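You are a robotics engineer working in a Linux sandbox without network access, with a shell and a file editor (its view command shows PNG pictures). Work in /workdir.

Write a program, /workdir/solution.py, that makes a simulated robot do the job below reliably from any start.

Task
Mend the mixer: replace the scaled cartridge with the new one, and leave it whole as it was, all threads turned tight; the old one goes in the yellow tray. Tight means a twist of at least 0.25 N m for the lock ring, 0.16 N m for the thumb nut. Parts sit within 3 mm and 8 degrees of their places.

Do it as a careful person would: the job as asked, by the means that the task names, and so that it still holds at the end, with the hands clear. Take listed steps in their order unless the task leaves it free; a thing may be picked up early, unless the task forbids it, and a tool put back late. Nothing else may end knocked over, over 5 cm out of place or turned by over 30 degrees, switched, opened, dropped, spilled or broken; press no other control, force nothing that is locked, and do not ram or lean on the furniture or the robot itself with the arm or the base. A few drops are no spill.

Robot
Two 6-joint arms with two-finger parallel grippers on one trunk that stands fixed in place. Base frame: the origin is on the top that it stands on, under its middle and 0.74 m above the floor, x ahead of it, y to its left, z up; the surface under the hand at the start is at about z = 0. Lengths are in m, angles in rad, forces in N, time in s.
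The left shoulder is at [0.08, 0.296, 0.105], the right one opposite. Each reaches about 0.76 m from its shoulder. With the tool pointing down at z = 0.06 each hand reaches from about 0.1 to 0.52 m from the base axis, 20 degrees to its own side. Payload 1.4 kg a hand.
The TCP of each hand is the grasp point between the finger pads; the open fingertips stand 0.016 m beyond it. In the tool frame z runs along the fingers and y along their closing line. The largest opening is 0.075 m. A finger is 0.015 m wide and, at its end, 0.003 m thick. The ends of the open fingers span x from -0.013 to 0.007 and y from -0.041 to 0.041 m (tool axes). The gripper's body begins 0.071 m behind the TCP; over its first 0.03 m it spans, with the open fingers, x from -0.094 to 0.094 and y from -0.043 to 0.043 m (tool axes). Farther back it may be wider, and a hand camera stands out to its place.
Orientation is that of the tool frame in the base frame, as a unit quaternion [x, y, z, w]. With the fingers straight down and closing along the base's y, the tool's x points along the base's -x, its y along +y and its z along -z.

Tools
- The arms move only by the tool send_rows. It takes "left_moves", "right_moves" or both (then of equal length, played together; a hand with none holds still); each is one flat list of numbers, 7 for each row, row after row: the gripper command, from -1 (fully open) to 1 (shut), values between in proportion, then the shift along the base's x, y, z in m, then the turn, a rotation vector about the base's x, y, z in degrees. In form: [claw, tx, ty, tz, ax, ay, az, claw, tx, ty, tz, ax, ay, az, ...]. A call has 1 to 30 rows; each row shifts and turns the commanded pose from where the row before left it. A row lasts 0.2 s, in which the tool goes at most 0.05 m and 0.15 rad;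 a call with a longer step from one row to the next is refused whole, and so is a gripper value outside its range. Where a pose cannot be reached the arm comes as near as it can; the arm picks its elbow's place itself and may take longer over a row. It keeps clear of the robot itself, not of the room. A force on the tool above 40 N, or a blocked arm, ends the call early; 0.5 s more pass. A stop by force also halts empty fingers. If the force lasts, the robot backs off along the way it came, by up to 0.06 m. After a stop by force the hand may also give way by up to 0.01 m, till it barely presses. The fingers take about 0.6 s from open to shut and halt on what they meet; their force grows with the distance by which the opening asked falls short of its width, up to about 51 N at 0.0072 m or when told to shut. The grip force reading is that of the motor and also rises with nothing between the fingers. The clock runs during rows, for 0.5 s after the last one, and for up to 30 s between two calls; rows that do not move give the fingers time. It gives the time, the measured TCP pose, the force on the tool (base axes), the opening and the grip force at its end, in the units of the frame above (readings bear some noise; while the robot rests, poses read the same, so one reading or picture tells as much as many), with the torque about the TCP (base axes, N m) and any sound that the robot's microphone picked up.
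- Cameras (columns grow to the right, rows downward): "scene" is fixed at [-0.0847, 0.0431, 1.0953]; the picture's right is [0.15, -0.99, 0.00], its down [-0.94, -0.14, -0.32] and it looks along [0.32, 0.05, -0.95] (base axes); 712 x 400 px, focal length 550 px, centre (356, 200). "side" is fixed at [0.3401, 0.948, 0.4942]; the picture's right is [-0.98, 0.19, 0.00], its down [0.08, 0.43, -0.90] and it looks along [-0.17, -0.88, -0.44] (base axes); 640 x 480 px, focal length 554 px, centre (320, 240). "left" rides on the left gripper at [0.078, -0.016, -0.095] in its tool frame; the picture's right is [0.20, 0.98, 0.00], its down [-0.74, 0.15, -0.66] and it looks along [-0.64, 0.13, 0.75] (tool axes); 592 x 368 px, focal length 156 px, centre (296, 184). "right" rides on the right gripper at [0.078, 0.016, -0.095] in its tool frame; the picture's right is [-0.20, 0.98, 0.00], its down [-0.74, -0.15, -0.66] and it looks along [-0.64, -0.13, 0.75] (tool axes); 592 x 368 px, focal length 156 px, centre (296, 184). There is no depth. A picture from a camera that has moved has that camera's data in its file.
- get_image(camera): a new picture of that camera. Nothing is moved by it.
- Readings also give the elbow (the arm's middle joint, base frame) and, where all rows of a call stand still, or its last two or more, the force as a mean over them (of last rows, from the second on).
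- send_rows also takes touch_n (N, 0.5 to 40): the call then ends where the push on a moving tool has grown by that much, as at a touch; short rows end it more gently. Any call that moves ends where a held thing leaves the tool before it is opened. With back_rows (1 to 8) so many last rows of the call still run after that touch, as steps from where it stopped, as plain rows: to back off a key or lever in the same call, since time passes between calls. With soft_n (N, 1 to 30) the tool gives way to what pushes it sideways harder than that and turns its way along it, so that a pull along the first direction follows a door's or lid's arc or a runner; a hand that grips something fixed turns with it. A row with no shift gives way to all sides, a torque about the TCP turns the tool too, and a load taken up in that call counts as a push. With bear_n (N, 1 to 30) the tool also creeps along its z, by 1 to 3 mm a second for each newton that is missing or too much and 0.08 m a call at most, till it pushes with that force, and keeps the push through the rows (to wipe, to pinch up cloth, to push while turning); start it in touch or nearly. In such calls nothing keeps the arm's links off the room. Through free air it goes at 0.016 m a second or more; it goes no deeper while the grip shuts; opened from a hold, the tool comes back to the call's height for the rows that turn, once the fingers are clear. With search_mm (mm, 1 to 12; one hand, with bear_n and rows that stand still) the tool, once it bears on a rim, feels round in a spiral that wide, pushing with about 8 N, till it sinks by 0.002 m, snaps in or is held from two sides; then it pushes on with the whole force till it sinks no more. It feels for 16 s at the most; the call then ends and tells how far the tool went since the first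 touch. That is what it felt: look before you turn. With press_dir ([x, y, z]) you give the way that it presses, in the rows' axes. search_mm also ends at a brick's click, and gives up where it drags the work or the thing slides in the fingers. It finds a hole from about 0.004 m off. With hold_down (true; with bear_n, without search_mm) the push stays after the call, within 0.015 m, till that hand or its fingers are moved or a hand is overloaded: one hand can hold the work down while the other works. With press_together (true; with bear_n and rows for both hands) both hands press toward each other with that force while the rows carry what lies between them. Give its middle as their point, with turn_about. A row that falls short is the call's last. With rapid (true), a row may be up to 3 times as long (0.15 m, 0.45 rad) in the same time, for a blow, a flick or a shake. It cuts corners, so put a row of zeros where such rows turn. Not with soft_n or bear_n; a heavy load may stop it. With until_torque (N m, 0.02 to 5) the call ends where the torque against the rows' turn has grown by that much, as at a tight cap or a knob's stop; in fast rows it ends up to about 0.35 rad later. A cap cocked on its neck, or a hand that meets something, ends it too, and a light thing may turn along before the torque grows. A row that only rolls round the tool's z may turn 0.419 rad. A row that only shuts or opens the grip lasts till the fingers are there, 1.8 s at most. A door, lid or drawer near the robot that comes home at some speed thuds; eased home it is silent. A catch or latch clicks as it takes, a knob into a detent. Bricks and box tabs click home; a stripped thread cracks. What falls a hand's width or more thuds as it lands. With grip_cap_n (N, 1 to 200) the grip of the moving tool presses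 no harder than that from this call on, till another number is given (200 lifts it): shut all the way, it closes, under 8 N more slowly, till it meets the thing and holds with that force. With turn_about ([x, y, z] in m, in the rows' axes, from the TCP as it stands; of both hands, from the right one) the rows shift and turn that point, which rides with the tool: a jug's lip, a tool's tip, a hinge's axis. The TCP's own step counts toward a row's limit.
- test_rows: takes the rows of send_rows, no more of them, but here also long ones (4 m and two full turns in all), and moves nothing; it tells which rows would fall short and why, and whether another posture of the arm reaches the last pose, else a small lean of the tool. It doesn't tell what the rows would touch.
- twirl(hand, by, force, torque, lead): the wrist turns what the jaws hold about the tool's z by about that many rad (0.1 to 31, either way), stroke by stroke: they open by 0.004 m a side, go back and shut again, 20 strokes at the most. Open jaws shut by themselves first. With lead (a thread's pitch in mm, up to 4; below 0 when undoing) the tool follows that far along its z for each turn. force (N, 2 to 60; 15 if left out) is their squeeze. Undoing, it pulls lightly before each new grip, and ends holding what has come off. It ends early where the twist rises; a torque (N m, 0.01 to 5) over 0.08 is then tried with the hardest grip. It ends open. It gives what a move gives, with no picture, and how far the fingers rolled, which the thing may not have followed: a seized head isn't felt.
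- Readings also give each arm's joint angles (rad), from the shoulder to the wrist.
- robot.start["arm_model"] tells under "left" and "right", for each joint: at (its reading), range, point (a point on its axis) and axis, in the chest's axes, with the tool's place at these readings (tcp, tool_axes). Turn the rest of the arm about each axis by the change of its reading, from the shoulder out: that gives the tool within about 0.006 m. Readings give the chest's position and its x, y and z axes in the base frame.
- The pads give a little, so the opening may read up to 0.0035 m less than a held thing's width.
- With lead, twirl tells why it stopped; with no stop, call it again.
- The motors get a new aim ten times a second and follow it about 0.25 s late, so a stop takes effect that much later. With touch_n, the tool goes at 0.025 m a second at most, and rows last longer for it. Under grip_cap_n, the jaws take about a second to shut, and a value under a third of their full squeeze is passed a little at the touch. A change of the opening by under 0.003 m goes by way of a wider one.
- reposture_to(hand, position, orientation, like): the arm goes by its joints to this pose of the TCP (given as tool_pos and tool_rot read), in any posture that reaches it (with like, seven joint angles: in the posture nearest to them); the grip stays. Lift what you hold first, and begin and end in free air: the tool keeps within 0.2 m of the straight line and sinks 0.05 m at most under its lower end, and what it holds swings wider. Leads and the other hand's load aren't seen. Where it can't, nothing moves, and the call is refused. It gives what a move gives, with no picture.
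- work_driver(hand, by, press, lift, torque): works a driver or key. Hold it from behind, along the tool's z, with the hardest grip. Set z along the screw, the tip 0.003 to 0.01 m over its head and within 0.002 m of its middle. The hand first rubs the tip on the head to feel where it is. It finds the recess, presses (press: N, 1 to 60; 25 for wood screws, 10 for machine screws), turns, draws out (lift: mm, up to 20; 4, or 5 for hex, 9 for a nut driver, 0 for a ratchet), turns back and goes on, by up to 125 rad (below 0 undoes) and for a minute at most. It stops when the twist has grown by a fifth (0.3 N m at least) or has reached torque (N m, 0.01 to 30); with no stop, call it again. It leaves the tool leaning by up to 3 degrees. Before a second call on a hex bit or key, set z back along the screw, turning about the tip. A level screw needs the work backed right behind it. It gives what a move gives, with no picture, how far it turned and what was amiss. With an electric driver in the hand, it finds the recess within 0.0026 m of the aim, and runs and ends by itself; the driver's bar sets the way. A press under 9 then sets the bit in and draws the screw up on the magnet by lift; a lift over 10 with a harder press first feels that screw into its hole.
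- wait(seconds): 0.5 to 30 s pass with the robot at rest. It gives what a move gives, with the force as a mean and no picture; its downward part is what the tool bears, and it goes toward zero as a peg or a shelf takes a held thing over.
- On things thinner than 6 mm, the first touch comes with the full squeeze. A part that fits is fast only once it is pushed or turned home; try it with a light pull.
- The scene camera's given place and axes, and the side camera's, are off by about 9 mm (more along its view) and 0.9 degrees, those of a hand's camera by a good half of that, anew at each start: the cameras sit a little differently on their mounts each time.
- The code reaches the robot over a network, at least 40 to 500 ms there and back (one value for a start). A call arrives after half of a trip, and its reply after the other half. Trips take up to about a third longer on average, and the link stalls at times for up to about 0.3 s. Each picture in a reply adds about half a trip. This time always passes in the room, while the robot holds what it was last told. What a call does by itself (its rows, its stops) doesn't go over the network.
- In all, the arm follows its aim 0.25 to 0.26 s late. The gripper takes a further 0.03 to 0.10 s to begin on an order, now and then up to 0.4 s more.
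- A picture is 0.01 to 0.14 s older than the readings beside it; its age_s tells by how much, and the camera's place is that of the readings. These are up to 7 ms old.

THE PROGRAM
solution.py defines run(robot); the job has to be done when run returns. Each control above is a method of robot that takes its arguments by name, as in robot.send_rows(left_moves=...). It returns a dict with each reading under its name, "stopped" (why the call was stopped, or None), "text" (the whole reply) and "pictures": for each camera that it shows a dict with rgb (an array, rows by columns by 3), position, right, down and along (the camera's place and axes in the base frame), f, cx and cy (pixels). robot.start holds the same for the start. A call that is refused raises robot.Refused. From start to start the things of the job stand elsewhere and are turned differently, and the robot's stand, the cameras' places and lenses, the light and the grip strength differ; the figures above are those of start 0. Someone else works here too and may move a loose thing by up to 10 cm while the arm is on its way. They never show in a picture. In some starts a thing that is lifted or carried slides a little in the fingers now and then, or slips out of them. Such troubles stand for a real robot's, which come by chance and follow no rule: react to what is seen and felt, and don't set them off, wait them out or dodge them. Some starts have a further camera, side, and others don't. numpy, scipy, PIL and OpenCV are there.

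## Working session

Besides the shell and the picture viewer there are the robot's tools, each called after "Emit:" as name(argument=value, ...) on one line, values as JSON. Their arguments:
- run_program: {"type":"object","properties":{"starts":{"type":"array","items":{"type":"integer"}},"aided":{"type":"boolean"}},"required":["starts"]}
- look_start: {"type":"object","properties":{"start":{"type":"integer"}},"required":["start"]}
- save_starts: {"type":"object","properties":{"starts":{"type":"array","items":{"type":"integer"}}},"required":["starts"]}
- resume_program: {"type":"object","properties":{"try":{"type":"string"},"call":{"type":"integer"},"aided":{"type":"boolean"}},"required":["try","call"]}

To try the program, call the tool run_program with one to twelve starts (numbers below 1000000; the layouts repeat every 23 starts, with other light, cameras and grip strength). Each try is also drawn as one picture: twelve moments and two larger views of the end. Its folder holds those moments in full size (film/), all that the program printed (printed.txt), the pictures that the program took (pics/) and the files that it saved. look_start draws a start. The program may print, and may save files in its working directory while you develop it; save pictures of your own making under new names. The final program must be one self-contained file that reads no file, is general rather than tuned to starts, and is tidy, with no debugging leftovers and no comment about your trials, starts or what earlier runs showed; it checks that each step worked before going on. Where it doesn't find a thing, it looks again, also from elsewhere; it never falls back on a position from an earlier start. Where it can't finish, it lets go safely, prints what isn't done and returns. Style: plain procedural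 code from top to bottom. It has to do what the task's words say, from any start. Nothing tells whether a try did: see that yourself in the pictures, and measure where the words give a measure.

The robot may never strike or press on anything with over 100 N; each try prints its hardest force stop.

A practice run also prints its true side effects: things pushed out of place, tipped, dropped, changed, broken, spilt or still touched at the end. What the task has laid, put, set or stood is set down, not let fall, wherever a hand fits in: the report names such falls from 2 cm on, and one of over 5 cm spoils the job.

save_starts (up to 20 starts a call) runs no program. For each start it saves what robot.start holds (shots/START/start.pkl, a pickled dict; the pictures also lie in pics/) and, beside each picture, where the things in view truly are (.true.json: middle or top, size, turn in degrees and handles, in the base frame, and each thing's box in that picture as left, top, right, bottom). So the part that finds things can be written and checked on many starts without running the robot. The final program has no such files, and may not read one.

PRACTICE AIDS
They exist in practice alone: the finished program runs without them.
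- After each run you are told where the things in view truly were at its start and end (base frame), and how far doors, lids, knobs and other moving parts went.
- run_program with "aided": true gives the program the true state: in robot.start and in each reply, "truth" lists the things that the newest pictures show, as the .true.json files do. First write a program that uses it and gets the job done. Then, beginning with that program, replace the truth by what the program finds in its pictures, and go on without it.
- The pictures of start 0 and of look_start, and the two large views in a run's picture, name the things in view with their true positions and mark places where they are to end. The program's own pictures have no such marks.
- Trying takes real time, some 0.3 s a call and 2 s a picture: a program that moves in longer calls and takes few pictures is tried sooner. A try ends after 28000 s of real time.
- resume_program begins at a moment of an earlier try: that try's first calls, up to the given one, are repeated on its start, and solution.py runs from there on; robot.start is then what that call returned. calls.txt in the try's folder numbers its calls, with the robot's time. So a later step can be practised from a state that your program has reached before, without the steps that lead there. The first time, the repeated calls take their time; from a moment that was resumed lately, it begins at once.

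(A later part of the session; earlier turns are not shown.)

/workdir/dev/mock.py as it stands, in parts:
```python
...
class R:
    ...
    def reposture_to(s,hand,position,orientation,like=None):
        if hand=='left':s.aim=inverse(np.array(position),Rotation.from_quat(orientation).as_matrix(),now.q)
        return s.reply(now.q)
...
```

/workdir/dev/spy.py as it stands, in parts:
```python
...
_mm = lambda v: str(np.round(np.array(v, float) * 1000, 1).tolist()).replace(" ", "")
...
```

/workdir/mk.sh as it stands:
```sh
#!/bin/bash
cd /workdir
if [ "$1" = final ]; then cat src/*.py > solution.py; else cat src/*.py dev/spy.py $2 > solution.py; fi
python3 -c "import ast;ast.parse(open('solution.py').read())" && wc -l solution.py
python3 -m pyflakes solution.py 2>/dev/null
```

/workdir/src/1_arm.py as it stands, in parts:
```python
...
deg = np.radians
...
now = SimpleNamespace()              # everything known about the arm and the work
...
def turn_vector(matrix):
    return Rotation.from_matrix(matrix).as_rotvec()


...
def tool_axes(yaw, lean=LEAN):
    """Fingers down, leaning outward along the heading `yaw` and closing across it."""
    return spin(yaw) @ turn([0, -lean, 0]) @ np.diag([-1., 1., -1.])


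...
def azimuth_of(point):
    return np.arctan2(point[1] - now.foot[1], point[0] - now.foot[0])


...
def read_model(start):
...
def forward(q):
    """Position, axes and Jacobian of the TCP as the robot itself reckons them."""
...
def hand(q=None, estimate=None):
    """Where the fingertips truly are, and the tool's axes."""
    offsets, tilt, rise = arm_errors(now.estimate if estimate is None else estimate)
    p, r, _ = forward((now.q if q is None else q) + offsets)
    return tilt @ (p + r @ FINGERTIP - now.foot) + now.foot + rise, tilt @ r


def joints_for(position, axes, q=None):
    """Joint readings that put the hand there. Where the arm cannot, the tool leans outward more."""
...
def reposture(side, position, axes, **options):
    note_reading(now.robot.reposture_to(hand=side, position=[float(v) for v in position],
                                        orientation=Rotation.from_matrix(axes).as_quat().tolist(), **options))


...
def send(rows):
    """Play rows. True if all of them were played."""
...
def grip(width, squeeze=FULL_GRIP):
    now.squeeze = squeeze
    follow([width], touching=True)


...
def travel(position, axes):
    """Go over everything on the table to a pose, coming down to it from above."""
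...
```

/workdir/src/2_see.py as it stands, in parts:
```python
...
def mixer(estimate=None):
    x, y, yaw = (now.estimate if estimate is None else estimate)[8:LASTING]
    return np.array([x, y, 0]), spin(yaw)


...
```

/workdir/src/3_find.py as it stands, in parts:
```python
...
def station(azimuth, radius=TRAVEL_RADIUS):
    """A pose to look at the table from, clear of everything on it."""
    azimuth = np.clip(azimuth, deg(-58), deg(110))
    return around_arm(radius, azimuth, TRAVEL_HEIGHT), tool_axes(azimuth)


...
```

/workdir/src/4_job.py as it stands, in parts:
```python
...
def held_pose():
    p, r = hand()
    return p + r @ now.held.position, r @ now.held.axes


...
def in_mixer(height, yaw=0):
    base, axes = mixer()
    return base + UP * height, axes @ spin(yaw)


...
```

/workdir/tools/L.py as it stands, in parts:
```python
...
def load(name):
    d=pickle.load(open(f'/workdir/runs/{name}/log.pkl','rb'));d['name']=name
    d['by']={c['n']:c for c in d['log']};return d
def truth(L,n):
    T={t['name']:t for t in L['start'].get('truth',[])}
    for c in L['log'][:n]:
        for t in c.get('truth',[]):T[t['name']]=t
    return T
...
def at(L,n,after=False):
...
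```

```bash
cd /workdir && f(){ grep -v "locate\|close_on True\|comes_off False" runs/025_start$1/trace.txt | awk -v a=$2 '$1>=a' | cut -c1-170 | sed 's/np.float64//g'; }; echo S7; f 7 500; echo S0; f 0 520 | head -50
```

```text
S7
 502    press_down True z 89.3 F [3.0, -1.2, 13.1] HELD true-est [-2.0,-0.5,3.2] yaw 0 tilt 1 age 0
 503    !! ['press_down', 'go', 'follow', 'send'] None ['heard: snap']
 503    press_down True z 89.1 F [2.8, 0.7, 16.2] HELD true-est [-1.9,0.2,3.4] yaw 0 tilt 1 age 0
 507   let_go [('cover dom', [0.29, 0.2, 0.109], -91.0, 0)]
 507  put_on handle t=1076
 507   pick_up handle t=1076
 510    search handle n=68 share 0.81 x [-21.0,647.3,-7.9] size -0.026 true-est [2.2,-4.8,8.2] yaw 0 tilt 11 age 0
 510    choose_grip [ 0. 13.] roll -1
 512    track handle n=113 share 0.81 x [-22.3,644.7,-5.8] size -0.023 true-est [7.0,1.3,6.0] yaw -2 tilt 11 age 0
 514    track handle n=120 share 0.81 x [-21.0,647.9,-4.9] size -0.019 true-est [1.8,-4.3,5.2] yaw -0 tilt 11 age 0
 516    track handle n=87 share 0.62 x [-18.7,649.7,-5.8] size -0.008 true-est [-1.7,-1.6,6.0] yaw 1 tilt 11 age 0
 516    choose_grip [ 0. 13.] roll -1
 518    track handle n=96 share 0.65 x [-20.4,649.9,-8.0] size -0.010 true-est [-0.0,-3.2,8.3] yaw -1 tilt 11 age 0
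 520    track handle n=56 share 0.46 x [-21.4,651.4,-7.6] size -0.013 true-est [-1.8,-3.6,7.8] yaw -1 tilt 11 age 0
 522   lower_into_place handle t=1110
 528    press_down False z 162.4 F [4.0, -1.3, 2.9] HELD true-est [-2.5,0.3,0.8] yaw -0 tilt 3 age 0
 541    press_down True z 126.9 F [-0.3, -0.1, 11.2] HELD true-est [-2.1,1.5,0.9] yaw -0 tilt 3 age 0
 545   let_go [('mixer han', [0.258, 0.202, 0.134], -94.0, 4)]
 545  put_on thumb nut t=1144
 545   pick_up thumb nut t=1144
 548    search thumb nut n=23 share 0.88 x [227.6,543.5,-1.3] size 0.016 true-est [5.5,-5.2,1.3] yaw 0 tilt 0 age 0
 548    choose_grip [60. 13.] roll 5
 550    track thumb nut n=37 share 0.93 x [228.8,545.1,-2.0] size 0.008 true-est [6.2,-0.1,2.0] yaw 0 tilt 0 age 0
 552    track thumb nut n=32 share 0.78 x [229.2,543.7,-2.8] size 0.017 true-est [4.1,-4.3,2.8] yaw 0 tilt 0 age 0
 554    track thumb nut n=32 share 0.78 x [230.8,542.9,-3.1] size 0.031 true-est [-0.2,-4.7,3.1] yaw 0 tilt 0 age 0
 554    choose_grip [50. 13.] roll -5
 556    track thumb nut n=37 share 0.88 x [230.0,543.2,-4.1] size 0.025 true-est [4.6,-2.8,4.1] yaw 0 tilt 0 age 0
 558    track thumb nut n=33 share 0.75 x [231.8,544.1,-4.9] size 0.018 true-est [2.8,-1.9,4.9] yaw 0 tilt 0 age 0
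 560   lower_into_place thumb nut t=1176
 566    press_down False z 161.6 F [5.1, -0.3, 3.6] HELD true-est [-1.9,0.2,1.4] yaw 0 tilt 1 age 0
 575    press_down True z 153.5 F [0.3, -1.4, 12.9] HELD true-est [-2.3,-1.2,2.5] yaw 0 tilt 1 age 0
 576   screw_down thumb nut t=1197
 579    !! ['screw_down', 'regrip', 'follow', 'send'] None ['heard: thud']
 582    close_on False w 0.0041 f 31 hand [-0.3,-1.8,156.4]
 582  end t=1212 real 1570 cpu 34 sag [1.0,-3.3,5.7,-4.7,1.5,4.8] friction [6.1,15.1,16.8,14.7,5.8,10.8] est [10.4,17.7,-10.8,4.0,-13.4,-7.9,-23.3,-0.1,285.1,202.8,3.3]
S0
 524    press_down False z 163.4 F [2.1, -2.1, 3.8] HELD true-est [2.0,-0.1,-2.2] yaw 1 tilt 1 age 0
 537    press_down True z 127.9 F [-0.8, -0.3, 11.9] HELD true-est [2.5,-0.3,-2.5] yaw 1 tilt 1 age 0
 541   let_go [('mixer han', [0.208, 0.199, 0.134], -89.0, 4)]
 541  put_on thumb nut t=985
 541   pick_up thumb nut t=985
 544    search thumb nut n=27 share 0.96 x [210.4,558.1,4.2] size 0.010 true-est [5.3,-3.5,-4.2] yaw 0 tilt 0 age 0
 544    choose_grip [60. 13.] roll 0
 546    track thumb nut n=37 share 0.86 x [210.7,559.1,1.0] size 0.005 true-est [5.3,1.9,-1.0] yaw 0 tilt 0 age 0
 548    track thumb nut n=41 share 0.95 x [213.2,559.4,0.4] size 0.009 true-est [2.8,-1.6,-0.4] yaw 0 tilt 0 age 0
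 550    track thumb nut n=22 share 0.49 x [211.3,559.8,2.0] size 0.010 true-est [-1.3,-4.6,-2.0] yaw 0 tilt 0 age 0
 550    choose_grip [60. 13.] roll 0
 552    track thumb nut n=41 share 0.91 x [212.5,557.7,1.7] size 0.003 true-est [4.6,-1.4,-1.7] yaw 0 tilt 0 age 0
 554    track thumb nut n=37 share 0.80 x [212.7,558.4,1.1] size -0.000 true-est [3.9,-1.6,-1.1] yaw 0 tilt 0 age 0
 556   lower_into_place thumb nut t=1012
 562    press_down False z 166.2 F [3.8, -0.6, 4.2] HELD true-est [-0.4,0.5,-0.2] yaw 0 tilt 0 age 0
 571    press_down True z 155.9 F [1.9, -1.0, 8.3] HELD true-est [-0.1,-1.1,0.1] yaw 0 tilt 2 age 0
 574    press_down False z 163.8 F [0.8, -1.5, 3.0] HELD true-est [-0.5,-1.0,0.2] yaw 0 tilt 0 age 0
 583    press_down True z 155.8 F [2.8, -0.9, 10.2] HELD true-est [-0.9,0.4,0.2] yaw 0 tilt 2 age 0
 586    press_down False z 165.6 F [2.7, -2.5, 3.4] HELD true-est [-0.7,-0.7,-0.6] yaw 0 tilt 1 age 0
 595    press_down True z 155.7 F [-0.3, -0.9, 11.6] HELD true-est [0.1,-0.8,0.3] yaw 0 tilt 2 age 0
 598    press_down False z 162.3 F [-0.7, -1.1, 2.0] HELD true-est [-0.3,0.1,-0.3] yaw 0 tilt 0 age 0
 607    press_down True z 155.6 F [0.3, -2.0, 10.4] HELD true-est [-0.7,-0.3,0.4] yaw 0 tilt 2 age 0
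 610    press_down False z 162.8 F [0.9, -1.1, 2.6] HELD true-est [0.4,-0.0,0.2] yaw 0 tilt 0 age 0
 619    press_down True z 155.9 F [1.7, 1.1, 11.6] HELD true-est [-0.9,-0.0,0.1] yaw 0 tilt 2 age 0
 622    press_down False z 163.2 F [-0.4, -0.8, 2.6] HELD true-est [-0.5,-0.4,-0.2] yaw 0 tilt 1 age 0
 631    press_down True z 155.8 F [0.0, -2.8, 10.6] HELD true-est [-1.0,-0.8,0.2] yaw 0 tilt 2 age 0
 634    press_down False z 162.3 F [2.1, -2.9, 3.9] HELD true-est [-0.9,-0.4,-0.3] yaw 0 tilt 0 age 0
 643    press_down True z 155.4 F [-0.8, 0.5, 12.3] HELD true-est [-0.4,-0.1,0.6] yaw 0 tilt 1 age 0
 646    press_down False z 163.6 F [-0.1, -0.3, 2.3] HELD true-est [-0.4,0.2,0.4] yaw 0 tilt 1 age 0
 655    press_down True z 155.8 F [0.2, -0.7, 12.7] HELD true-est [-0.0,-0.6,0.2] yaw 0 tilt 1 age 0
 658    press_down False z 162.2 F [2.8, -3.6, 3.7] HELD true-est [-0.5,-0.1,-0.2] yaw 0 tilt 0 age 0
 667    press_down True z 155.5 F [0.7, -1.9, 10.6] HELD true-est [-0.3,0.2,0.5] yaw 0 tilt 1 age 0
 669  end t=1124 real 1521 cpu 38 sag [5.7,2.7,21.5,-26.1,1.8,0.2] friction [6.0,7.6,16.4,11.6,5.8,11.0] est [5.2,7.8,0.8,2.8,59.4,1.3,-13.9,-1.4,236.1,198.2,2.2]
```

```bash
cd /workdir && cat >> tools/L.py <<'E'
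def mcalls(L,a,b,name):
    """hand/held relative to the mixer axis (world axes), mm"""
    m=np.round([t for t in L['start']['truth'] if t['name']=='cover dome'][0]['centre'],2)*[1,1,0]
    for c in L['log'][a-1:b]:
        at(L,c['n'],True);t=truth(L,c['n'])[name];p=held_pose()[0] if now.held else hand()[0]
        print(c['n'],'/'.join(c['stack'][3:-1])[-34:].ljust(34),'est',((p-mixer()[0])*1000).round(1),'true',((t['centre']-m)*1000).round(),t['yaw'],t['tilt'],'aim-q',((now.aim-now.q-now.sag)*1000).round().astype(int),'F',c.get('left_ft_force'),c.get('left_ft_torque',[0,0,''])[2],[l for l in c['text'].split('\n') if 'heard' in l] or '')
E
cat > /tmp/a.py <<'E'
exec(open('/workdir/tools/L.py').read())
L=load('025_start0');mcalls(L,557,607,'thumb nut')
L=load('025_start7');mcalls(L,561,580,'thumb nut')
E
python3 /tmp/a.py | cut -c1-220
```

```text
557 _on/lower_into_place/travel/follow est [ -1.6  -1.9 187.1] true [ -1.  -1. 195.] -56.0 0 aim-q [ -1 -11  27   4  -6 -15] F [3.7, -0.7, 3.1] 0.04 
558 _on/lower_into_place/centre/locate est [ -1.2  -1.3 187. ] true [ -1.  -2. 195.] -56.0 0 aim-q [ -1 -11  27   4  -6 -15] F None  
559 /lower_into_place/centre/go/follow est [  0.   -2.2 173. ] true [ -1.  -3. 181.] -56.0 0 aim-q [-13 -17  24 -16  -5 -19] F [3.1, -2.4, 4.1] 0.02 
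560 _on/lower_into_place/centre/locate est [  0.   -2.6 173.2] true [  0.  -3. 181.] -56.0 0 aim-q [-13 -17  24 -16  -5 -19] F None  
561 /lower_into_place/centre/go/follow est [  0.6  -2.8 172.9] true [  0.  -3. 181.] -56.0 0 aim-q [-17 -17  24 -13   4 -19] F [3.1, -2.0, 4.4] -0.04 
562 er_into_place/press_down/go/follow est [ -0.9  -2.6 166.2] true [ -1.  -2. 174.] -56.0 0 aim-q [-18 -15  28 -20  -6 -18] F [3.8, -0.6, 4.2] -0.01 
563 put_on/lower_into_place/go/follow  est [ -0.2  -2.6 164.4] true [ -1.  -3. 172.] -56.0 0 aim-q [-16 -15  27 -17  -7 -19] F [3.6, -1.6, 3.1] -0.01 
564 _on/lower_into_place/centre/locate est [ -0.6  -2.3 164.1] true [ -1.  -3. 172.] -56.0 0 aim-q [-16 -15  27 -17  -7 -19] F None  
565 /lower_into_place/centre/go/follow est [ -0.4  -2.8 164. ] true [ -1.  -3. 172.] -56.0 0 aim-q [-16 -15  28 -18  -5 -17] F [3.2, -1.4, 2.9] -0.02 
566 _on/lower_into_place/centre/locate est [ -0.2  -2.7 163.7] true [  0.  -3. 172.] -56.0 0 aim-q [-16 -15  28 -18  -5 -17] F None  
567 /lower_into_place/centre/go/follow est [  0.4  -2.7 163.6] true [  0.  -3. 172.] -56.0 1 aim-q [-16 -15  26 -15   4 -20] F [3.7, -1.7, 3.7] 0.0 
568 _on/lower_into_place/centre/locate est [  0.2  -3.1 163.8] true [  0.  -3. 172.] -56.0 1 aim-q [-16 -15  26 -15   4 -20] F None  
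569 /lower_into_place/centre/go/follow est [  0.4  -3.1 163.7] true [  0.  -3. 172.] -56.0 1 aim-q [-15 -13  25 -13  -5 -18] F [2.5, -2.1, 4.9] -0.01 
570 er_into_place/press_down/go/follow est [ -0.6  -2.  156.2] true [ -1.  -3. 164.] -56.0 1 aim-q [-14 -10  22 -15   6 -17] F [3.4, -2.5, 4.2] -0.03 
571 er_into_place/press_down/go/follow est [ -0.1  -2.2 155.9] true [ -1.  -3. 164.] -56.0 2 aim-q [-13   6  38 -23   7 -18] F [1.9, -1.0, 8.3] 0.01 
572 put_on/lower_into_place/relax      est [ -0.4  -3.3 156.2] true [ -1.  -3. 164.] -56.0 2 aim-q [-4  1  0  1  0 -4] F [0.0, 2.5, -1.7] -0.08 
573 put_on/lower_into_place/go/follow  est [  0.2  -4.3 172. ] true [  0.  -4. 180.] -57.0 2 aim-q [ -8   5 -14  13  -1  -5] F [-2.0, 3.0, -6.2] -0.05 
574 er_into_place/press_down/go/follow est [  1.9  -4.4 163.8] true [  1.  -5. 172.] -56.0 0 aim-q [-17   3  25 -14  -7 -22] F [0.8, -1.5, 3.0] 0.0 
575 put_on/lower_into_place/go/follow  est [  2.4  -4.6 162.8] true [  2.  -5. 171.] -56.0 0 aim-q [-18 -18  23 -12  -7 -22] F [3.8, -2.2, 3.3] 0.01 
576 _on/lower_into_place/centre/locate est [  2.   -4.9 162.7] true [  2.  -5. 171.] -56.0 0 aim-q [-18 -18  23 -12  -7 -22] F None  
577 /lower_into_place/centre/go/follow est [  0.   -4.1 162.2] true [  0.  -4. 170.] -56.0 0 aim-q [-20 -12  18  13  -7 -24] F [3.6, -2.2, 3.6] -0.04 
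578 _on/lower_into_place/centre/locate est [  0.5  -4.1 162.4] true [  0.  -4. 170.] -56.0 0 aim-q [-20 -12  18  13  -7 -24] F None  
579 /lower_into_place/centre/go/follow est [ -1.1  -2.8 162. ] true [ -2.  -3. 170.] -56.0 0 aim-q [-18 -10  17  10  -5 -20] F [1.2, -2.1, 2.1] 0.03 
580 _on/lower_into_place/centre/locate est [ -1.3  -2.9 161.9] true [ -2.  -3. 170.] -56.0 0 aim-q [-18 -10  17  10  -5 -20] F None  
581 /lower_into_place/centre/go/follow est [ -0.5  -2.3 161.9] true [ -1.  -3. 170.] -56.0 0 aim-q [-18 -11  18 -17   4 -21] F [0.8, -2.8, 2.4] 0.04 
582 er_into_place/press_down/go/follow est [ -0.3  -2.7 156.1] true [ -1.  -3. 164.] -56.0 0 aim-q [-16 -11  30 -25  -6 -18] F [3.5, -1.2, 5.9] -0.01 
583 er_into_place/press_down/go/follow est [ -0.3  -2.9 155.8] true [ -1.  -2. 164.] -56.0 2 aim-q [-18   5  41 -30  -7 -20] F [2.8, -0.9, 10.2] -0.01 
584 put_on/lower_into_place/relax      est [ -0.8  -3.4 156.2] true [ -1.  -3. 164.] -56.0 2 aim-q [-4  2  0  0 -1 -2] F [0.9, 1.7, -0.5] -0.11 
585 put_on/lower_into_place/go/follow  est [ -0.3  -4.1 173. ] true [  0.  -3. 181.] -56.0 2 aim-q [ -7   8 -12  11  -4  -7] F [-2.3, 3.8, -5.4] -0.04 
586 er_into_place/press_down/go/follow est [ -2.   -1.7 165.6] true [ -3.  -2. 173.] -56.0 1 aim-q [-18 -13  25 -16  -9 -25] F [2.7, -2.5, 3.4] 0.03 
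587 put_on/lower_into_place/go/follow  est [ -1.7  -1.9 163. ] true [ -2.  -2. 171.] -56.0 0 aim-q [-18 -13  22 -13  -9 -25] F [2.7, -2.8, 3.3] 0.04 
588 _on/lower_into_place/centre/locate est [ -1.6  -1.9 163.2] true [ -2.  -2. 171.] -56.0 1 aim-q [-18 -13  22 -13  -9 -25] F None  
589 /lower_into_place/centre/go/follow est [ -2.1  -1.6 162. ] true [ -3.  -2. 170.] -56.0 0 aim-q [-17 -12  18 -11  -9 -25] F [2.3, -1.7, 4.0] 0.04 
590 _on/lower_into_place/centre/locate est [ -2.1  -1.6 162.1] true [ -3.  -2. 170.] -56.0 0 aim-q [-17 -12  18 -11  -9 -25] F None  
591 /lower_into_place/centre/go/follow est [ -3.   -1.1 162. ] true [ -3.  -1. 170.] -56.0 0 aim-q [-19 -10  18  11 -11 -25] F [2.0, -2.1, 2.0] 0.09 
592 _on/lower_into_place/centre/locate est [ -2.9  -1.1 162. ] true [ -3.  -1. 170.] -56.0 0 aim-q [-19 -10  18  11 -11 -25] F None  
593 /lower_into_place/centre/go/follow est [ -3.   -1.5 162. ] true [ -3.  -1. 170.] -56.0 0 aim-q [-20  -9  16 -11  -9 -25] F [2.4, -1.4, 3.9] 0.04 
594 er_into_place/press_down/go/follow est [ -3.6  -0.5 156.1] true [ -4.  -1. 164.] -56.0 1 aim-q [-17  -4  26 -21  -9 -23] F [2.0, -2.2, 5.9] 0.03 
595 er_into_place/press_down/go/follow est [ -3.5  -0.4 155.7] true [ -4.  -1. 164.] -56.0 2 aim-q [-16  19  35 -25  -8 -22] F [-0.3, -0.9, 11.6] 0.07 
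596 put_on/lower_into_place/relax      est [ -4.2  -1.3 156.1] true [ -4.  -1. 164.] -56.0 2 aim-q [-6  2  0  0 -2 -4] F [2.8, 1.5, 1.1] -0.07 
597 put_on/lower_into_place/go/follow  est [ -3.8  -2.2 171.2] true [ -4.  -1. 179.] -56.0 2 aim-q [ -7  11 -21  17  -1  -5] F [-1.5, 3.3, -6.7] -0.08 
598 er_into_place/press_down/go/follow est [ -0.8  -2.3 162.3] true [ -1.  -2. 170.] -56.0 0 aim-q [-26  12  18 -11 -10 -30] F [-0.7, -1.1, 2.0] 0.06 
599 put_on/lower_into_place/go/follow  est [ -1.5  -1.6 161. ] true [ -2.  -2. 169.] -56.0 0 aim-q [-24  11  13  14  -9 -27] F [0.2, -0.9, 3.4] 0.04 
600 _on/lower_into_place/centre/locate est [ -1.6  -1.6 161.2] true [ -2.  -2. 169.] -56.0 0 aim-q [-24  11  13  14  -9 -27] F None  
601 /lower_into_place/centre/go/follow est [ -1.2  -1.4 161.4] true [ -2.  -2. 169.] -56.0 0 aim-q [-25  10 -20  13 -11 -28] F [-4.3, 0.8, -4.3] 0.07 
602 _on/lower_into_place/centre/locate est [ -1.5  -1.7 161.2] true [ -2.  -2. 169.] -56.0 0 aim-q [-25  10 -20  13 -11 -28] F None  
603 /lower_into_place/centre/go/follow est [ -1.3  -1.6 161.9] true [ -2.  -2. 169.] -56.0 0 aim-q [-24 -10 -19  13  -8 -26] F [-1.7, -0.8, -4.7] 0.03 
604 _on/lower_into_place/centre/locate est [ -1.3  -1.5 161.6] true [ -2.  -2. 169.] -56.0 0 aim-q [-24 -10 -19  13  -8 -26] F None  
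605 /lower_into_place/centre/go/follow est [ -0.9  -1.8 162.1] true [ -1.  -2. 170.] -56.0 0 aim-q [-24 -10 -17  13  -9 -26] F [-1.3, -0.3, -4.4] 0.04 
606 er_into_place/press_down/go/follow est [ -2.2  -1.1 155.9] true [ -3.  -1. 164.] -56.0 0 aim-q [-21  -6  26 -23  -5 -25] F [0.8, -3.6, 6.4] 0.08 
607 er_into_place/press_down/go/follow est [ -2.2  -1.2 155.6] true [ -3.  -1. 164.] -56.0 2 aim-q [-21   7  40 -31  -6 -27] F [0.3, -2.0, 10.4] 0.07 
561 _on/lower_into_place/travel/follow est [ -1.1   5.8 186.2] true [ -2.   7. 196.] -51.0 1 aim-q [ 24 -10  18   6  -3   6] F [4.7, -1.0, 3.6] 0.1 
562 _on/lower_into_place/centre/locate est [ -0.5   6.7 186.1] true [ -2.   7. 196.] -51.0 1 aim-q [ 24 -10  18   6  -3   6] F None  
563 /lower_into_place/centre/go/follow est [  1.3   3.5 172. ] true [ -1.   4. 181.] -52.0 1 aim-q [ 18 -14  15 -14   7  18] F [5.1, -0.3, 4.0] -0.05 
564 _on/lower_into_place/centre/locate est [  1.1   3.2 171.9] true [ -1.   4. 181.] -52.0 1 aim-q [ 18 -14  15 -14   7  18] F None  
565 /lower_into_place/centre/go/follow est [  1.1   2.4 170.8] true [ -1.   3. 180.] -52.0 1 aim-q [ 13  14 -19  17   6  21] F [-3.7, 2.9, -4.9] -0.09 
566 er_into_place/press_down/go/follow est [  0.6   1.  161.6] true [ -1.   2. 171.] -52.0 1 aim-q [ 11 -18  18 -16   7  18] F [5.1, -0.3, 3.6] -0.08 
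567 put_on/lower_into_place/go/follow  est [  1.1   1.  161.1] true [ -1.   2. 171.] -52.0 1 aim-q [ 12 -17  14 -12   6  19] F [5.2, 0.4, 4.4] -0.07 
568 _on/lower_into_place/centre/locate est [  1.    0.9 161.1] true [ -1.   2. 171.] -52.0 1 aim-q [ 12 -17  14 -12   6  19] F None  
569 /lower_into_place/centre/go/follow est [ -1.1  -0.3 161.4] true [ -2.   1. 171.] -52.0 1 aim-q [  6 -15 -18  14   9  14] F [-1.1, 1.9, -4.2] -0.11 
570 _on/lower_into_place/centre/locate est [ -0.9  -0.1 161.4] true [ -3.   1. 171.] -52.0 1 aim-q [  6 -15 -18  14   9  14] F None  
571 /lower_into_place/centre/go/follow est [ -0.1  -2.2 162.4] true [ -2.  -1. 171.] -52.0 1 aim-q [  0 -15 -15 -13   5   6] F [1.5, 1.0, -2.1] -0.06 
572 _on/lower_into_place/centre/locate est [ -0.4  -2.3 162.1] true [ -2.  -1. 172.] -52.0 1 aim-q [  0 -15 -15 -13   5   6] F None  
573 /lower_into_place/centre/go/follow est [  0.1  -1.1 162.3] true [ -2.  -1. 172.] -52.0 1 aim-q [ -8 -14 -15  16  -4  -9] F [0.6, -1.7, -2.5] 0.09 
574 er_into_place/press_down/go/follow est [ -2.7   0.4 154.5] true [ -5.   0. 164.] -52.0 1 aim-q [-11  -8  15 -22   3   8] F [3.9, -2.3, 5.2] -0.02 
575 er_into_place/press_down/go/follow est [ -2.4   0.2 153.5] true [ -5.   0. 164.] -52.0 1 aim-q [ -7  27  38 -38  -2 -11] F [0.3, -1.4, 12.9] 0.02 
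576 put_on/lower_into_place/relax      est [ -2.7  -0.2 154.2] true [ -5.   0. 164.] -52.0 1 aim-q [-1  3  0 -1  2  1] F [0.5, -0.4, 2.5] 0.04 
577 put_on/screw_down/follow           est [ -0.9   1.6 154.3] true [ -2.   3. 164.] -91.0 1 aim-q [ 10  12 -10  14 -17 -14] F [-4.1, 2.7, -3.5] 0.1 
578 put_on/screw_down/follow           est [ -0.5   2.1 160.7] true [ -1.   3. 164.] -106.0 1 aim-q [ 12  12 -10  16 -14  -9] F [-4.4, 2.0, -3.8] 0.11 
579 put_on/screw_down/regrip/follow    est [ -0.1   0.9 155.3] true [-220.  140.    8.] -70.0 0 aim-q [ -4  16 -19  17   8  25] F [-5.9, 0.3, -4.3] -0.06 ['heard: thud']
580 on/screw_down/regrip/centre/locate est [ -0.3   0.8 155.8] true [-220.  140.    8.] -70.0 0 aim-q [ -4  16 -19  17   8  25] F None  
```

```bash
cd /workdir && cat > /tmp/a.py <<'E'
exec(open('/workdir/tools/L.py').read())
L=load('025_start0');read_model(L['start'])
for c in L['log']:
    if 'left_tool_pos' not in c:continue
    n=c['n'];b=c['before'][0];a=(L['by'][n+1]['before'] if n+1 in L['by'] else L['end'])[0]
    if not(n<22 or 330<n<365 or 540<n<560):continue
    rows=np.reshape(c['kw'].get('left_moves',[0]*7),(-1,7))
    dq=a['q']-b['q'];e=a['aim']-a['q']
    print(n,c['call'][:4],'/'.join(c['stack'][3:-1])[-26:].ljust(26),len(rows),'len',(np.linalg.norm(rows[:,1:4],axis=1).sum()*1000).round(),'dq',(dq*1000).round().astype(int),'aim-q',(e*1000).round().astype(int),'cart',((forward(a['aim'])[0]-forward(a['q'])[0])*1000).round(1))
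E
python3 /tmp/a.py | cut -c1-220; cat > /tmp/b.py <<'E'
import pickle
L=pickle.load(open('/workdir/runs/025_start0/log.pkl','rb'))
print(L['log'][1]['text']);print(L['log'][556]['text'])
E
python3 /tmp/b.py
```

```text
1 send go/follow                  9 len 95.0 dq [  36 -244  -31  -22   77   24] aim-q [ 10 -14 -19 -11  16  10] cart [ 3.6 -2.2 10.2]
2 repo renew_aim                  1 len 0.0 dq [-1  1 -1  2  0  1] aim-q [ 1 -1  1 -2  0 -1] cart [-0.  -0.2  0.2]
3 repo                            1 len 0.0 dq [0 0 0 0 0 0] aim-q [ 1 -2  1 -2  0 -1] cart [-0.  -0.1  0.2]
4 send travel/follow              16 len 408.0 dq [-1442  -240   268    72   -35  -205] aim-q [ 2 -9  3  9  2 10] cart [-0.8 -3.6  1.3]
5 send librate_camera/grip/follow 2 len 0.0 dq [0 0 1 0 0 0] aim-q [ 2 -9  3 10  2 10] cart [-0.7 -3.6  1.4]
7 send librate_camera/grip/follow 2 len 0.0 dq [0 0 0 0 0 0] aim-q [ 2 -8  2 10  2 11] cart [-0.6 -3.5  1.4]
9 send find_mixer/travel/follow   17 len 445.0 dq [1669 -196  159   35  -45  -34] aim-q [  9 -13  19   8  -9  -9] cart [-6.8  0.4 -2.4]
11 send find_mixer/travel/follow   3 len 12.0 dq [ 47 -82  10  -2   4  -1] aim-q [  1  -6  18 -11   7 -12] cart [ 0.4  1.4 -3.4]
13 send find_mixer/travel/follow   12 len 65.0 dq [ 406 -166  116   -5  279 1041] aim-q [ 12 -11  18  -6  13  16] cart [-0.9  0.9 -2.6]
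15 send find_mixer/travel/follow   12 len 95.0 dq [ -404   162   -64  -185  -283 -1095] aim-q [ -8   7 -19 -12 -10 -13] cart [ 5.8 -2.5  4.8]
17 send find_mixer/travel/follow   24 len 279.0 dq [ -817  -230   126   186  -322 -1509] aim-q [-13  -4  13  12 -18 -21] cart [-3.3 -1.8 -3.7]
19 send find_mixer/travel/follow   29 len 317.0 dq [ 900  -24  -13    1  585 2436] aim-q [-3 -5 12 11  8  5] cart [-2.8  3.9 -3.4]
21 send find_mixer/travel/follow   17 len 67.0 dq [ -116   305  -174     0  -465 -1717] aim-q [ -7  10 -22  12 -11 -17] cart [ 1.8 -0.9  3.5]
331 send t_on/pick_up/swivel/follow 11 len 23.0 dq [    5    -9    33  -112  -197 -1008] aim-q [ 13   4  24 -15  -6  -7] cart [ 6.  -0.8 -6.9]
333 send put_on/pick_up/go/follow   4 len 25.0 dq [  1  24  72 -99  -1  -6] aim-q [ 19   6  29 -20  -5  -2] cart [ 8.  -1.4 -8.6]
335 send ck_up/close_on/grip/follow 2 len 0.0 dq [ 1 -3  3 -5 -2 -4] aim-q [ 18   9  27 -15  -2   3] cart [ 7.9 -2.2 -8.8]
336 send _on/pick_up/rise/go/follow 16 len 190.0 dq [   4  -19 -702  715    4   10] aim-q [ 11   8 -13  13   8  10] cart [2.2 0.9 0.9]
337 send r_into_place/travel/follow 25 len 698.0 dq [2657 -283  259   47  -25   38] aim-q [  6  -1  14   0   2 -10] cart [-2.3  0.8 -3.3]
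339 send nto_place/centre/go/follow 4 len 14.0 dq [  6 -12  56 -45   3   0] aim-q [  2  -2  18 -28  14 -11] cart [ 4.4  0.3 -3.6]
341 send nto_place/centre/go/follow 2 len 10.0 dq [-3  1  0 -4  2 -2] aim-q [ -1  17 -17 -25  15 -10] cart [10.7 -2.6  1.7]
342 send place/press_down/go/follow 3 len 17.0 dq [  3  -8  42 -32   2   3] aim-q [ -3  -3  18 -29  12 -12] cart [ 4.8  1.  -3.6]
343 send place/press_down/go/follow 3 len 9.0 dq [ -1 -10  44 -34   0  -1] aim-q [ -2  -2  16 -28  13 -11] cart [ 4.8  0.7 -3.4]
344 send place/press_down/go/follow 3 len 9.0 dq [ -2 -12  45 -35  -2   0] aim-q [  0   2  14 -28  15 -11] cart [ 5.1  0.4 -3.6]
345 send place/press_down/go/follow 3 len 13.0 dq [  2  -1  44 -34   2   0] aim-q [ -2  15  11 -28  12 -10] cart [ 6.  -0.2 -5.3]
346 send place/press_down/go/follow 3 len 9.0 dq [  1 -18  49 -43   1   3] aim-q [ -2   7  10 -26  11 -13] cart [ 5.3  0.2 -3.6]
347 send place/press_down/go/follow 3 len 13.0 dq [  0  -1  38 -33   1   0] aim-q [ -1  22  11 -28  10 -12] cart [ 5.6 -0.3 -6.7]
348 send lower_into_place/go/follow 3 len 6.0 dq [  2   0  25 -23   0   0] aim-q [ -3  20   9 -25  10 -11] cart [ 5.4  0.2 -5.8]
350 send nto_place/centre/go/follow 2 len 12.0 dq [ 2  1 -1 -3  5  1] aim-q [ -6  19 -23 -25   5 -12] cart [11.4 -3.5  2.9]
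352 send nto_place/centre/go/follow 2 len 2.0 dq [-2 -1  0 -2 -4 -2] aim-q [ -2  20 -24 -22  -4 -10] cart [10.  -5.4  2.9]
354 send nto_place/centre/go/follow 2 len 6.0 dq [ 1  1 -2  2  0 -1] aim-q [ -3  19 -22   0  -5  -8] cart [ 4.7 -2.6  2.2]
355 send place/press_down/go/follow 3 len 18.0 dq [  1  -6  29 -23   0   1] aim-q [ -3  22  21 -41  -6  -9] cart [ 4.8 -2.6 -9.2]
356 send place/press_down/go/follow 3 len 7.0 dq [  0  -9  27 -36   2   1] aim-q [ -3  31  20 -30  -8 -10] cart [  2.4  -1.6 -10.6]
357 send place/press_down/go/follow 3 len 5.0 dq [-1 -6  5 -5 -1  0] aim-q [ -2  37  34 -44  -7  -9] cart [  2.3  -1.6 -15.3]
358 send _on/lower_into_place/relax 3 len 15.0 dq [ 2 -2 -1  1  3  1] aim-q [  1   3   4 -13   1   1] cart [ 1.9 -1.3 -1.3]
359 send put_on/screw_down/follow   7 len 5.0 dq [   4   35  -28   67 -147 -659] aim-q [  3  20 -17   6  -6 -31] cart [ 3.1 -2.5  0.5]
360 send put_on/screw_down/follow   7 len 4.0 dq [   4   34  -27  132  -82 -704] aim-q [  1  20 -17   3  -2 -30] cart [ 4.2 -3.   0.8]
361 send n/screw_down/regrip/follow 26 len 22.0 dq [  -5  -13   11    0  453 2746] aim-q [-19  22 -17  -3   5   4] cart [7.1 1.3 0.3]
363 send wn/regrip/centre/go/follow 3 len 8.0 dq [-4  0  0 -2  1  9] aim-q [-17  25 -20 -29   5 -25] cart [12.1 -1.4  0.4]
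364 send egrip/close_on/grip/follow 2 len 0.0 dq [-1  1 -3 -4  1 -2] aim-q [-16  24 -17 -25   4 -24] cart [10.5 -0.9 -0.2]
541 send t_on/let_go/rise/go/follow 6 len 57.0 dq [   3   40 -246  180   -2    7] aim-q [-10  -6   4 -10  -4 -13] cart [1.6 0.8 0. ]
542 send put_on/pick_up/grip/follow 2 len 0.0 dq [ 0 -1  0  1  0  0] aim-q [-10  -5   4 -11  -4 -13] cart [ 1.9  0.6 -0.1]
543 send pick_up/find/travel/follow 20 len 450.0 dq [-1664   302  -241   -86  -120  -624] aim-q [  7  10  33 -31  -3   0] cart [  3.7   1.6 -10.3]
545 send k_up/inspect/travel/follow 17 len 210.0 dq [   -5   167   448  -475  -210 -1047] aim-q [ 11  22  30 -47  -2  -4] cart [  3.4  -1.1 -13.5]
547 send /pick_up/inspect/go/follow 12 len 14.0 dq [   6  -28   50 -138  188 1019] aim-q [ 13   8  13 -27  17  23] cart [ 2.9  0.7 -5.1]
549 send /pick_up/inspect/go/follow 12 len 10.0 dq [  -6   17  -38  129  204 1039] aim-q [  0  37 -17  -8   9  17] cart [ 2.2  5.8 -6.1]
551 send t_on/pick_up/swivel/follow 12 len 49.0 dq [    5    -1    39  -140  -191 -1026] aim-q [ 15  28  15 -34  -6  -7] cart [  5.2  -1.2 -11.3]
553 send put_on/pick_up/go/follow   5 len 25.0 dq [   4   15   74 -103    0    2] aim-q [ 17  43  12 -35  -7  15] cart [  6.2  -2.9 -14.4]
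555 send ck_up/close_on/grip/follow 2 len 0.0 dq [ 0 -1  2 -4 -2  2] aim-q [ 17  44  10 -31  -5  13] cart [  5.7  -3.2 -14.3]
556 send _on/pick_up/rise/go/follow 16 len 190.0 dq [   9  -21 -703  720    2   11] aim-q [12 20 -6 -4  8 10] cart [ 4.4  1.9 -4.1]
557 send r_into_place/travel/follow 16 len 429.0 dq [1544 -348  288   67  -30  -33] aim-q [  5  -1  37 -18  -3 -14] cart [-1.5 -0.1 -8.7]
559 send nto_place/centre/go/follow 5 len 17.0 dq [  0 -10  66 -52  -1   1] aim-q [ -7  -8  35 -39  -2 -17] cart [ 3.5  0.  -6.7]
t: 3.2
left_tool_pos: [0.3833, 0.2218, 0.211]
left_tool_rot: [0.003, 0.989, -0.001, 0.148]
left_ft_force: [-0.1, -0.1, -0.6]
left_ft_torque: [-0.01, -0.01, -0.02]
left_gripper_width: 0.0749
left_gripper_force: 0.1
left_joint angles: [0.241, 0.188, 0.0, 1.26, 1.403, 1.637, 0.225]
left_elbow: [0.1272, 0.2809, 0.3631]
right_tool_pos: [0.3981, -0.2935, 0.1253]
right_tool_rot: [0.001, 1.0, 0.006, -0.004]
right_ft_force: [0.0, 0.3, 0.4]
right_ft_torque: [-0.01, -0.02, 0.01]
right_gripper_width: 0.075
right_gripper_force: 0.0
right_joint angles: [0.01, 0.442, 0.0, 1.285, 1.424, 1.559, 0.014]
right_elbow: [0.1922, -0.2987, 0.3406]
chest position: [0.0, 0.0002, 0.1049]
chest axes: [[1.0, 0.0, 0.0], [0.0, 1.0, 0.0], [0.0, 0.0, 1.0]]
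t: 1016.1
left_tool_pos: [0.2339, 0.2012, 0.2125]
left_tool_rot: [0.287, 0.95, -0.034, 0.116]
left_ft_force: [3.7, -0.7, 3.1]
left_mean force: [3.31, -0.75, 3.14]
left_ft_torque: [-0.03, -0.07, 0.04]
left_gripper_width: 0.0237
left_gripper_force: 51.4
left_joint angles: [0.518, -0.26, 0.0, 1.681, 1.48, 1.555, -0.065]
left_elbow: [0.0193, 0.3222, 0.362]
right_tool_pos: [0.2002, -0.44, 0.2201]
right_tool_rot: [0.376, 0.91, -0.068, 0.16]
right_ft_force: [-0.6, -0.4, -0.2]
right_mean force: [0.24, -0.11, -0.16]
right_ft_torque: [-0.01, 0.01, -0.03]
right_gripper_width: 0.075
right_gripper_force: 0.0
right_joint angles: [-0.782, -0.351, 0.0, 1.719, 1.424, 1.574, 0.002]
right_elbow: [0.0117, -0.2506, 0.3489]
left joints allow a turn about the tool's z of: [2.094, -2.269]
chest position: [0.0, 0.0002, 0.1049]
chest axes: [[1.0, 0.0, 0.0], [0.0, 1.0, 0.0], [0.0, 0.0, 1.0]]
```

```bash
cd /workdir
cat > dev/x1.py <<'E'

def mend():
    rng = np.random.default_rng(0)
    mid = azimuth_of(mixer()[0])
    mr = lambda v: (np.array(v) * 1000).round().astype(int)
    grip(.045)
    travel(in_mixer(.185)[0], tool_axes(mid))
    def repo(p, r, tag):
        q = joints_for(p, r, now.q); t0 = now.reading["t"]; q0 = now.q
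        try: reposture("left", *forward(q)[:2], like=np.insert(q, 2, 0).tolist())
        except now.robot.Refused as e: print(tag, "refused", e); return
        now.aim = q
        print(tag, "dt %.1f" % (now.reading["t"] - t0), "dq", mr(q - q0), "err", mr(q - now.q), _mm(hand()[0] - p), now.reading["left_ft_force"], now.reading["stopped"])
    for k in range(8):
        repo(in_mixer(.18)[0] + rng.uniform(-1, 1, 3) * (.006 if k < 4 else .002), tool_axes(mid), "small")
    q = now.q; send([[now.claw] + [0] * 6] * 3); print("zero rows", mr(now.q - q))
    repo(in_mixer(.152)[0], tool_axes(mid), "around nut")
    repo(in_mixer(.152)[0], tool_axes(mid + .9), "roll")
    repo(in_mixer(.152)[0], tool_axes(mid - .9), "roll")
    repo(in_mixer(.19)[0], tool_axes(mid), "up")
    repo(*station(deg(70)), "far")
    repo(*station(deg(72)), "far")
    def band(tag):
        base = now.aim; out = []
        for s in (1, -1):
            for target in (base - s * .06, base + s * .0):
                (p0, r0, _), (p1, r1, _) = forward(now.aim), forward(target)
                send([[now.claw, *(p1 - p0) / 4, *np.degrees(turn_vector(r1 @ r0.T)) / 4]] * 4 + [[now.claw] + [0] * 6]); now.aim = target
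            out.append(now.aim - now.q)
        print(tag, "centre", mr((out[0] + out[1]) / 2), "half", mr((out[0] - out[1]) / 2), _mm(forward(now.q)[2][:3] @ (out[0] + out[1]) / 2))
    repo(*station(deg(72), .22), "far")
    band("fresh"); band("again")
    for k in range(3):
        for j in range(5): send([[now.claw] + [0] * 6] * 30)
        band("150 zero rows")
    for k in range(3):
        for j in range(25): send([[now.claw] + [0] * 6])
        band("25 zero calls")
    for k in range(3):
        for j in range(2): send(([[now.claw, .03, 0, 0, 0, 0, 0]] * 3 + [[now.claw, -.03, 0, 0, 0, 0, 0]] * 3) * 5)
        band("1.8 m")
    for k in range(3):
        for j in range(2): send(([[now.claw, .00304, 0, 0, 0, 0, 0]] * 1 + [[now.claw, -.00152, 0, 0, 0, 0, 0]] * 2) * 10)
        band("round")
    repo(*station(deg(72), .22), "far"); band("fresh")
E
./mk.sh dev dev/x1.py
```

```text
1404 solution.py
```

Emit:
run_program(starts=[0], aided=true)

```text
start 0: the program ran to its end; ended at 403 s after 204 calls; force stops 0; side effects: none; picture: runs/026_start0/film.png
truly, at the start (base frame, m): new cartridge middle [0.136, 0.072, 0.043], turned 43.0 degrees; mixer handle middle [0.208, 0.2, 0.136], turned -90.0 degrees; cover dome middle [0.24, 0.2, 0.109], turned -90.0 degrees; thumb nut middle [0.24, 0.2, 0.154], turned -90.0 degrees; yellow tray top [0.35, 0.03, 0.004], turned -160.0 degrees; leaflet middle [0.476, 0.382, 0.133], turned -74.0 degrees; scrap tray middle [0.35, 0.03, 0.013], turned -160.0 degrees
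truly, at the end (base frame, m): new cartridge middle [0.136, 0.072, 0.043], turned 43.0 degrees; mixer handle middle [0.208, 0.2, 0.136], turned -90.0 degrees; cover dome middle [0.24, 0.2, 0.109], turned -90.0 degrees; thumb nut middle [0.24, 0.2, 0.154], turned -90.0 degrees; yellow tray top [0.35, 0.03, 0.004], turned -160.0 degrees; leaflet middle [0.476, 0.382, 0.133], turned -74.0 degrees
3.9] None
small dt 0.8 dq [ 23  16 -18  11   7  19] err [  9  11 -19  15   5  13] [0.6,1.6,-2.5] [-2.3, 3.0, -3.7] None
small dt 0.8 dq [ 2 -4 -5 16  3  6] err [ 1 -5 -3 11  4  3] [2.2,-1.6,-1.4] [0.2, 1.6, -2.3] None
small dt 0.8 dq [ 7 -2  4  2  5  9] err [ 7 -2  4  2  5  9] [1.6,0.1,0.6] [1.3, 1.0, 0.1] None
small dt 0.8 dq [ 4 -3 -6 13  4  6] err [ 4 -3 -6 12  4  6] [2.2,-0.9,-1.8] [0.2, 1.8, -1.4] None
zero rows [ 0  0 -1  0  0  0]
around nut dt 0.8 dq [  4 -26 128 -99   4   6] err [  1 -15  17 -32   3   5] [-3.5,1.9,1.4] [3.3, 0.2, 3.4] None
roll dt 1.2 dq [ -7   5  -1  47 180 882] err [-2  8 -4 16 28 97] [-1.4,-2.1,0.6] [-1.6, 1.9, -2.4] None
roll dt 1.4 dq [   15     9    -5    21  -324 -1660] err [  7   7  -5  10 -30 -99] [0.1,4.6,0.1] [-0.8, 2.0, -1.9] None
up dt 1.1 dq [  -3   27 -172   71  144  779] err [  2  11 -18  18  30  99] [0.5,-1.1,-2.2] [-2.5, 2.1, -4.1] None
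far dt 1.9 dq [-1715   213  -187   -15    58   127] err [ -4  10 -16  -2   4  14] [-0.4,-4.5,-1.7] [-1.8, -5.2, -4.2] None
far dt 0.9 dq [-39  10 -16  -2   5  14] err [-11   8 -13  -3   3   9] [1.6,-4.5,-1.4] [-1.0, -4.6, -4.6] None
far dt 0.9 dq [  -8 -138  114   17    4   12] err [-10 -10  22   6   2   8] [4.1,5.1,3.7] [1.3, 0.8, 3.7] None
fresh centre [ 2 -1 -1 -4  0  1] half [10  9 18 14 13 11] [0.8,0.8,0.5]
again centre [ 3 -2  1 -2  0  0] half [ 8 14  8 16 11 12] [0.7,-0.0,0.2]
150 zero rows centre [-3  0 -1 -3 -3 -4] half [ 3 15  9 17  7  8] [0.0,0.9,0.1]
150 zero rows centre [ 1 -2 -3  0  0  0] half [ 8 12 15 12  9 10] [0.2,0.1,1.0]
150 zero rows centre [-1  1 -6  2 -2 -2] half [10 14 12 16 15 14] [0.2,0.5,1.2]
25 zero calls centre [-1  0 -2  1 -2 -1] half [11 14 11 15 14 11] [0.2,0.1,0.6]
25 zero calls centre [ 2 -2  1 -4  0 -1] half [ 9 12 17 11 12 13] [0.5,0.6,0.2]
25 zero calls centre [ 1 -3 -2  0  1  0] half [ 7 12 15 15 11 10] [-0.0,-0.0,1.0]
1.8 m centre [-3 -4  3 -5 -3 -1] half [ 5  9 18 11 10 10] [-0.1,0.3,0.0]
1.8 m centre [-1  1 -4  0 -2 -4] half [ 7 12 15 13 10 10] [0.2,0.8,0.8]
1.8 m centre [ 3 -5  3 -4  0  2] half [10 10 19 10 13 15] [0.9,-0.3,0.2]
round centre [ 0 -3 -2 -1  0  0] half [11 11 11 18 12 14] [0.1,0.3,1.0]
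round centre [-1 -2 -3 -1 -1 -2] half [ 9 13 15 13  9 12] [0.1,0.6,1.0]
round centre [-3  3 -5 -1 -2 -4] half [12 14 11 16 14 14] [0.1,1.4,0.6]
far dt 0.8 dq [-15 -11 -16 -17 -16 -17] err [ -9  -9 -18 -10 -10 -10] [-1.0,-4.7,-6.3] [1.8, -0.9, -2.4] None
fresh centre [-2  1 -3  0 -4 -1] half [ 7 11 19  9 12 10] [0.5,0.6,0.6]
The mixer is mended.
```

```bash
cd /workdir && cat runs/026_start0/printed.txt
```

```text
small dt 0.9 dq [  9 -10  49 -43   7  12] err [  6  -6  14 -16   5   5] [-0.8,1.0,2.2] [3.7, -0.3, 4.5] None
small dt 0.8 dq [ -5 -29 -14  34   3  -5] err [ -2 -10 -14  21   4  -2] [2.8,-2.8,-4.9] [1.8, -0.2, -2.4] None
small dt 0.8 dq [-14   9  -8  -3   2 -14] err [ -9  10  -9 -10   2 -11] [-5.7,0.0,-0.5] [-1.8, -1.3, -1.4] None
small dt 0.9 dq [-22  14  16 -38  -1 -24] err [ -8  11  15 -16   0 -12] [-3.1,-1.0,5.6] [-0.8, -1.6, 3.9] None
small dt 0.8 dq [ 23  16 -18  11   7  19] err [  9  11 -19  15   5  13] [0.6,1.6,-2.5] [-2.3, 3.0, -3.7] None
small dt 0.8 dq [ 2 -4 -5 16  3  6] err [ 1 -5 -3 11  4  3] [2.2,-1.6,-1.4] [0.2, 1.6, -2.3] None
small dt 0.8 dq [ 7 -2  4  2  5  9] err [ 7 -2  4  2  5  9] [1.6,0.1,0.6] [1.3, 1.0, 0.1] None
small dt 0.8 dq [ 4 -3 -6 13  4  6] err [ 4 -3 -6 12  4  6] [2.2,-0.9,-1.8] [0.2, 1.8, -1.4] None
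zero rows [ 0  0 -1  0  0  0]
around nut dt 0.8 dq [  4 -26 128 -99   4   6] err [  1 -15  17 -32   3   5] [-3.5,1.9,1.4] [3.3, 0.2, 3.4] None
roll dt 1.2 dq [ -7   5  -1  47 180 882] err [-2  8 -4 16 28 97] [-1.4,-2.1,0.6] [-1.6, 1.9, -2.4] None
roll dt 1.4 dq [   15     9    -5    21  -324 -1660] err [  7   7  -5  10 -30 -99] [0.1,4.6,0.1] [-0.8, 2.0, -1.9] None
up dt 1.1 dq [  -3   27 -172   71  144  779] err [  2  11 -18  18  30  99] [0.5,-1.1,-2.2] [-2.5, 2.1, -4.1] None
far dt 1.9 dq [-1715   213  -187   -15    58   127] err [ -4  10 -16  -2   4  14] [-0.4,-4.5,-1.7] [-1.8, -5.2, -4.2] None
far dt 0.9 dq [-39  10 -16  -2   5  14] err [-11   8 -13  -3   3   9] [1.6,-4.5,-1.4] [-1.0, -4.6, -4.6] None
far dt 0.9 dq [  -8 -138  114   17    4   12] err [-10 -10  22   6   2   8] [4.1,5.1,3.7] [1.3, 0.8, 3.7] None
fresh centre [ 2 -1 -1 -4  0  1] half [10  9 18 14 13 11] [0.8,0.8,0.5]
again centre [ 3 -2  1 -2  0  0] half [ 8 14  8 16 11 12] [0.7,-0.0,0.2]
150 zero rows centre [-3  0 -1 -3 -3 -4] half [ 3 15  9 17  7  8] [0.0,0.9,0.1]
150 zero rows centre [ 1 -2 -3  0  0  0] half [ 8 12 15 12  9 10] [0.2,0.1,1.0]
150 zero rows centre [-1  1 -6  2 -2 -2] half [10 14 12 16 15 14] [0.2,0.5,1.2]
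25 zero calls centre [-1  0 -2  1 -2 -1] half [11 14 11 15 14 11] [0.2,0.1,0.6]
25 zero calls centre [ 2 -2  1 -4  0 -1] half [ 9 12 17 11 12 13] [0.5,0.6,0.2]
25 zero calls centre [ 1 -3 -2  0  1  0] half [ 7 12 15 15 11 10] [-0.0,-0.0,1.0]
1.8 m centre [-3 -4  3 -5 -3 -1] half [ 5  9 18 11 10 10] [-0.1,0.3,0.0]
1.8 m centre [-1  1 -4  0 -2 -4] half [ 7 12 15 13 10 10] [0.2,0.8,0.8]
1.8 m centre [ 3 -5  3 -4  0  2] half [10 10 19 10 13 15] [0.9,-0.3,0.2]
round centre [ 0 -3 -2 -1  0  0] half [11 11 11 18 12 14] [0.1,0.3,1.0]
round centre [-1 -2 -3 -1 -1 -2] half [ 9 13 15 13  9 12] [0.1,0.6,1.0]
round centre [-3  3 -5 -1 -2 -4] half [12 14 11 16 14 14] [0.1,1.4,0.6]
far dt 0.8 dq [-15 -11 -16 -17 -16 -17] err [ -9  -9 -18 -10 -10 -10] [-1.0,-4.7,-6.3] [1.8, -0.9, -2.4] None
fresh centre [-2  1 -3  0 -4 -1] half [ 7 11 19  9 12 10] [0.5,0.6,0.6]
The mixer is mended.
```

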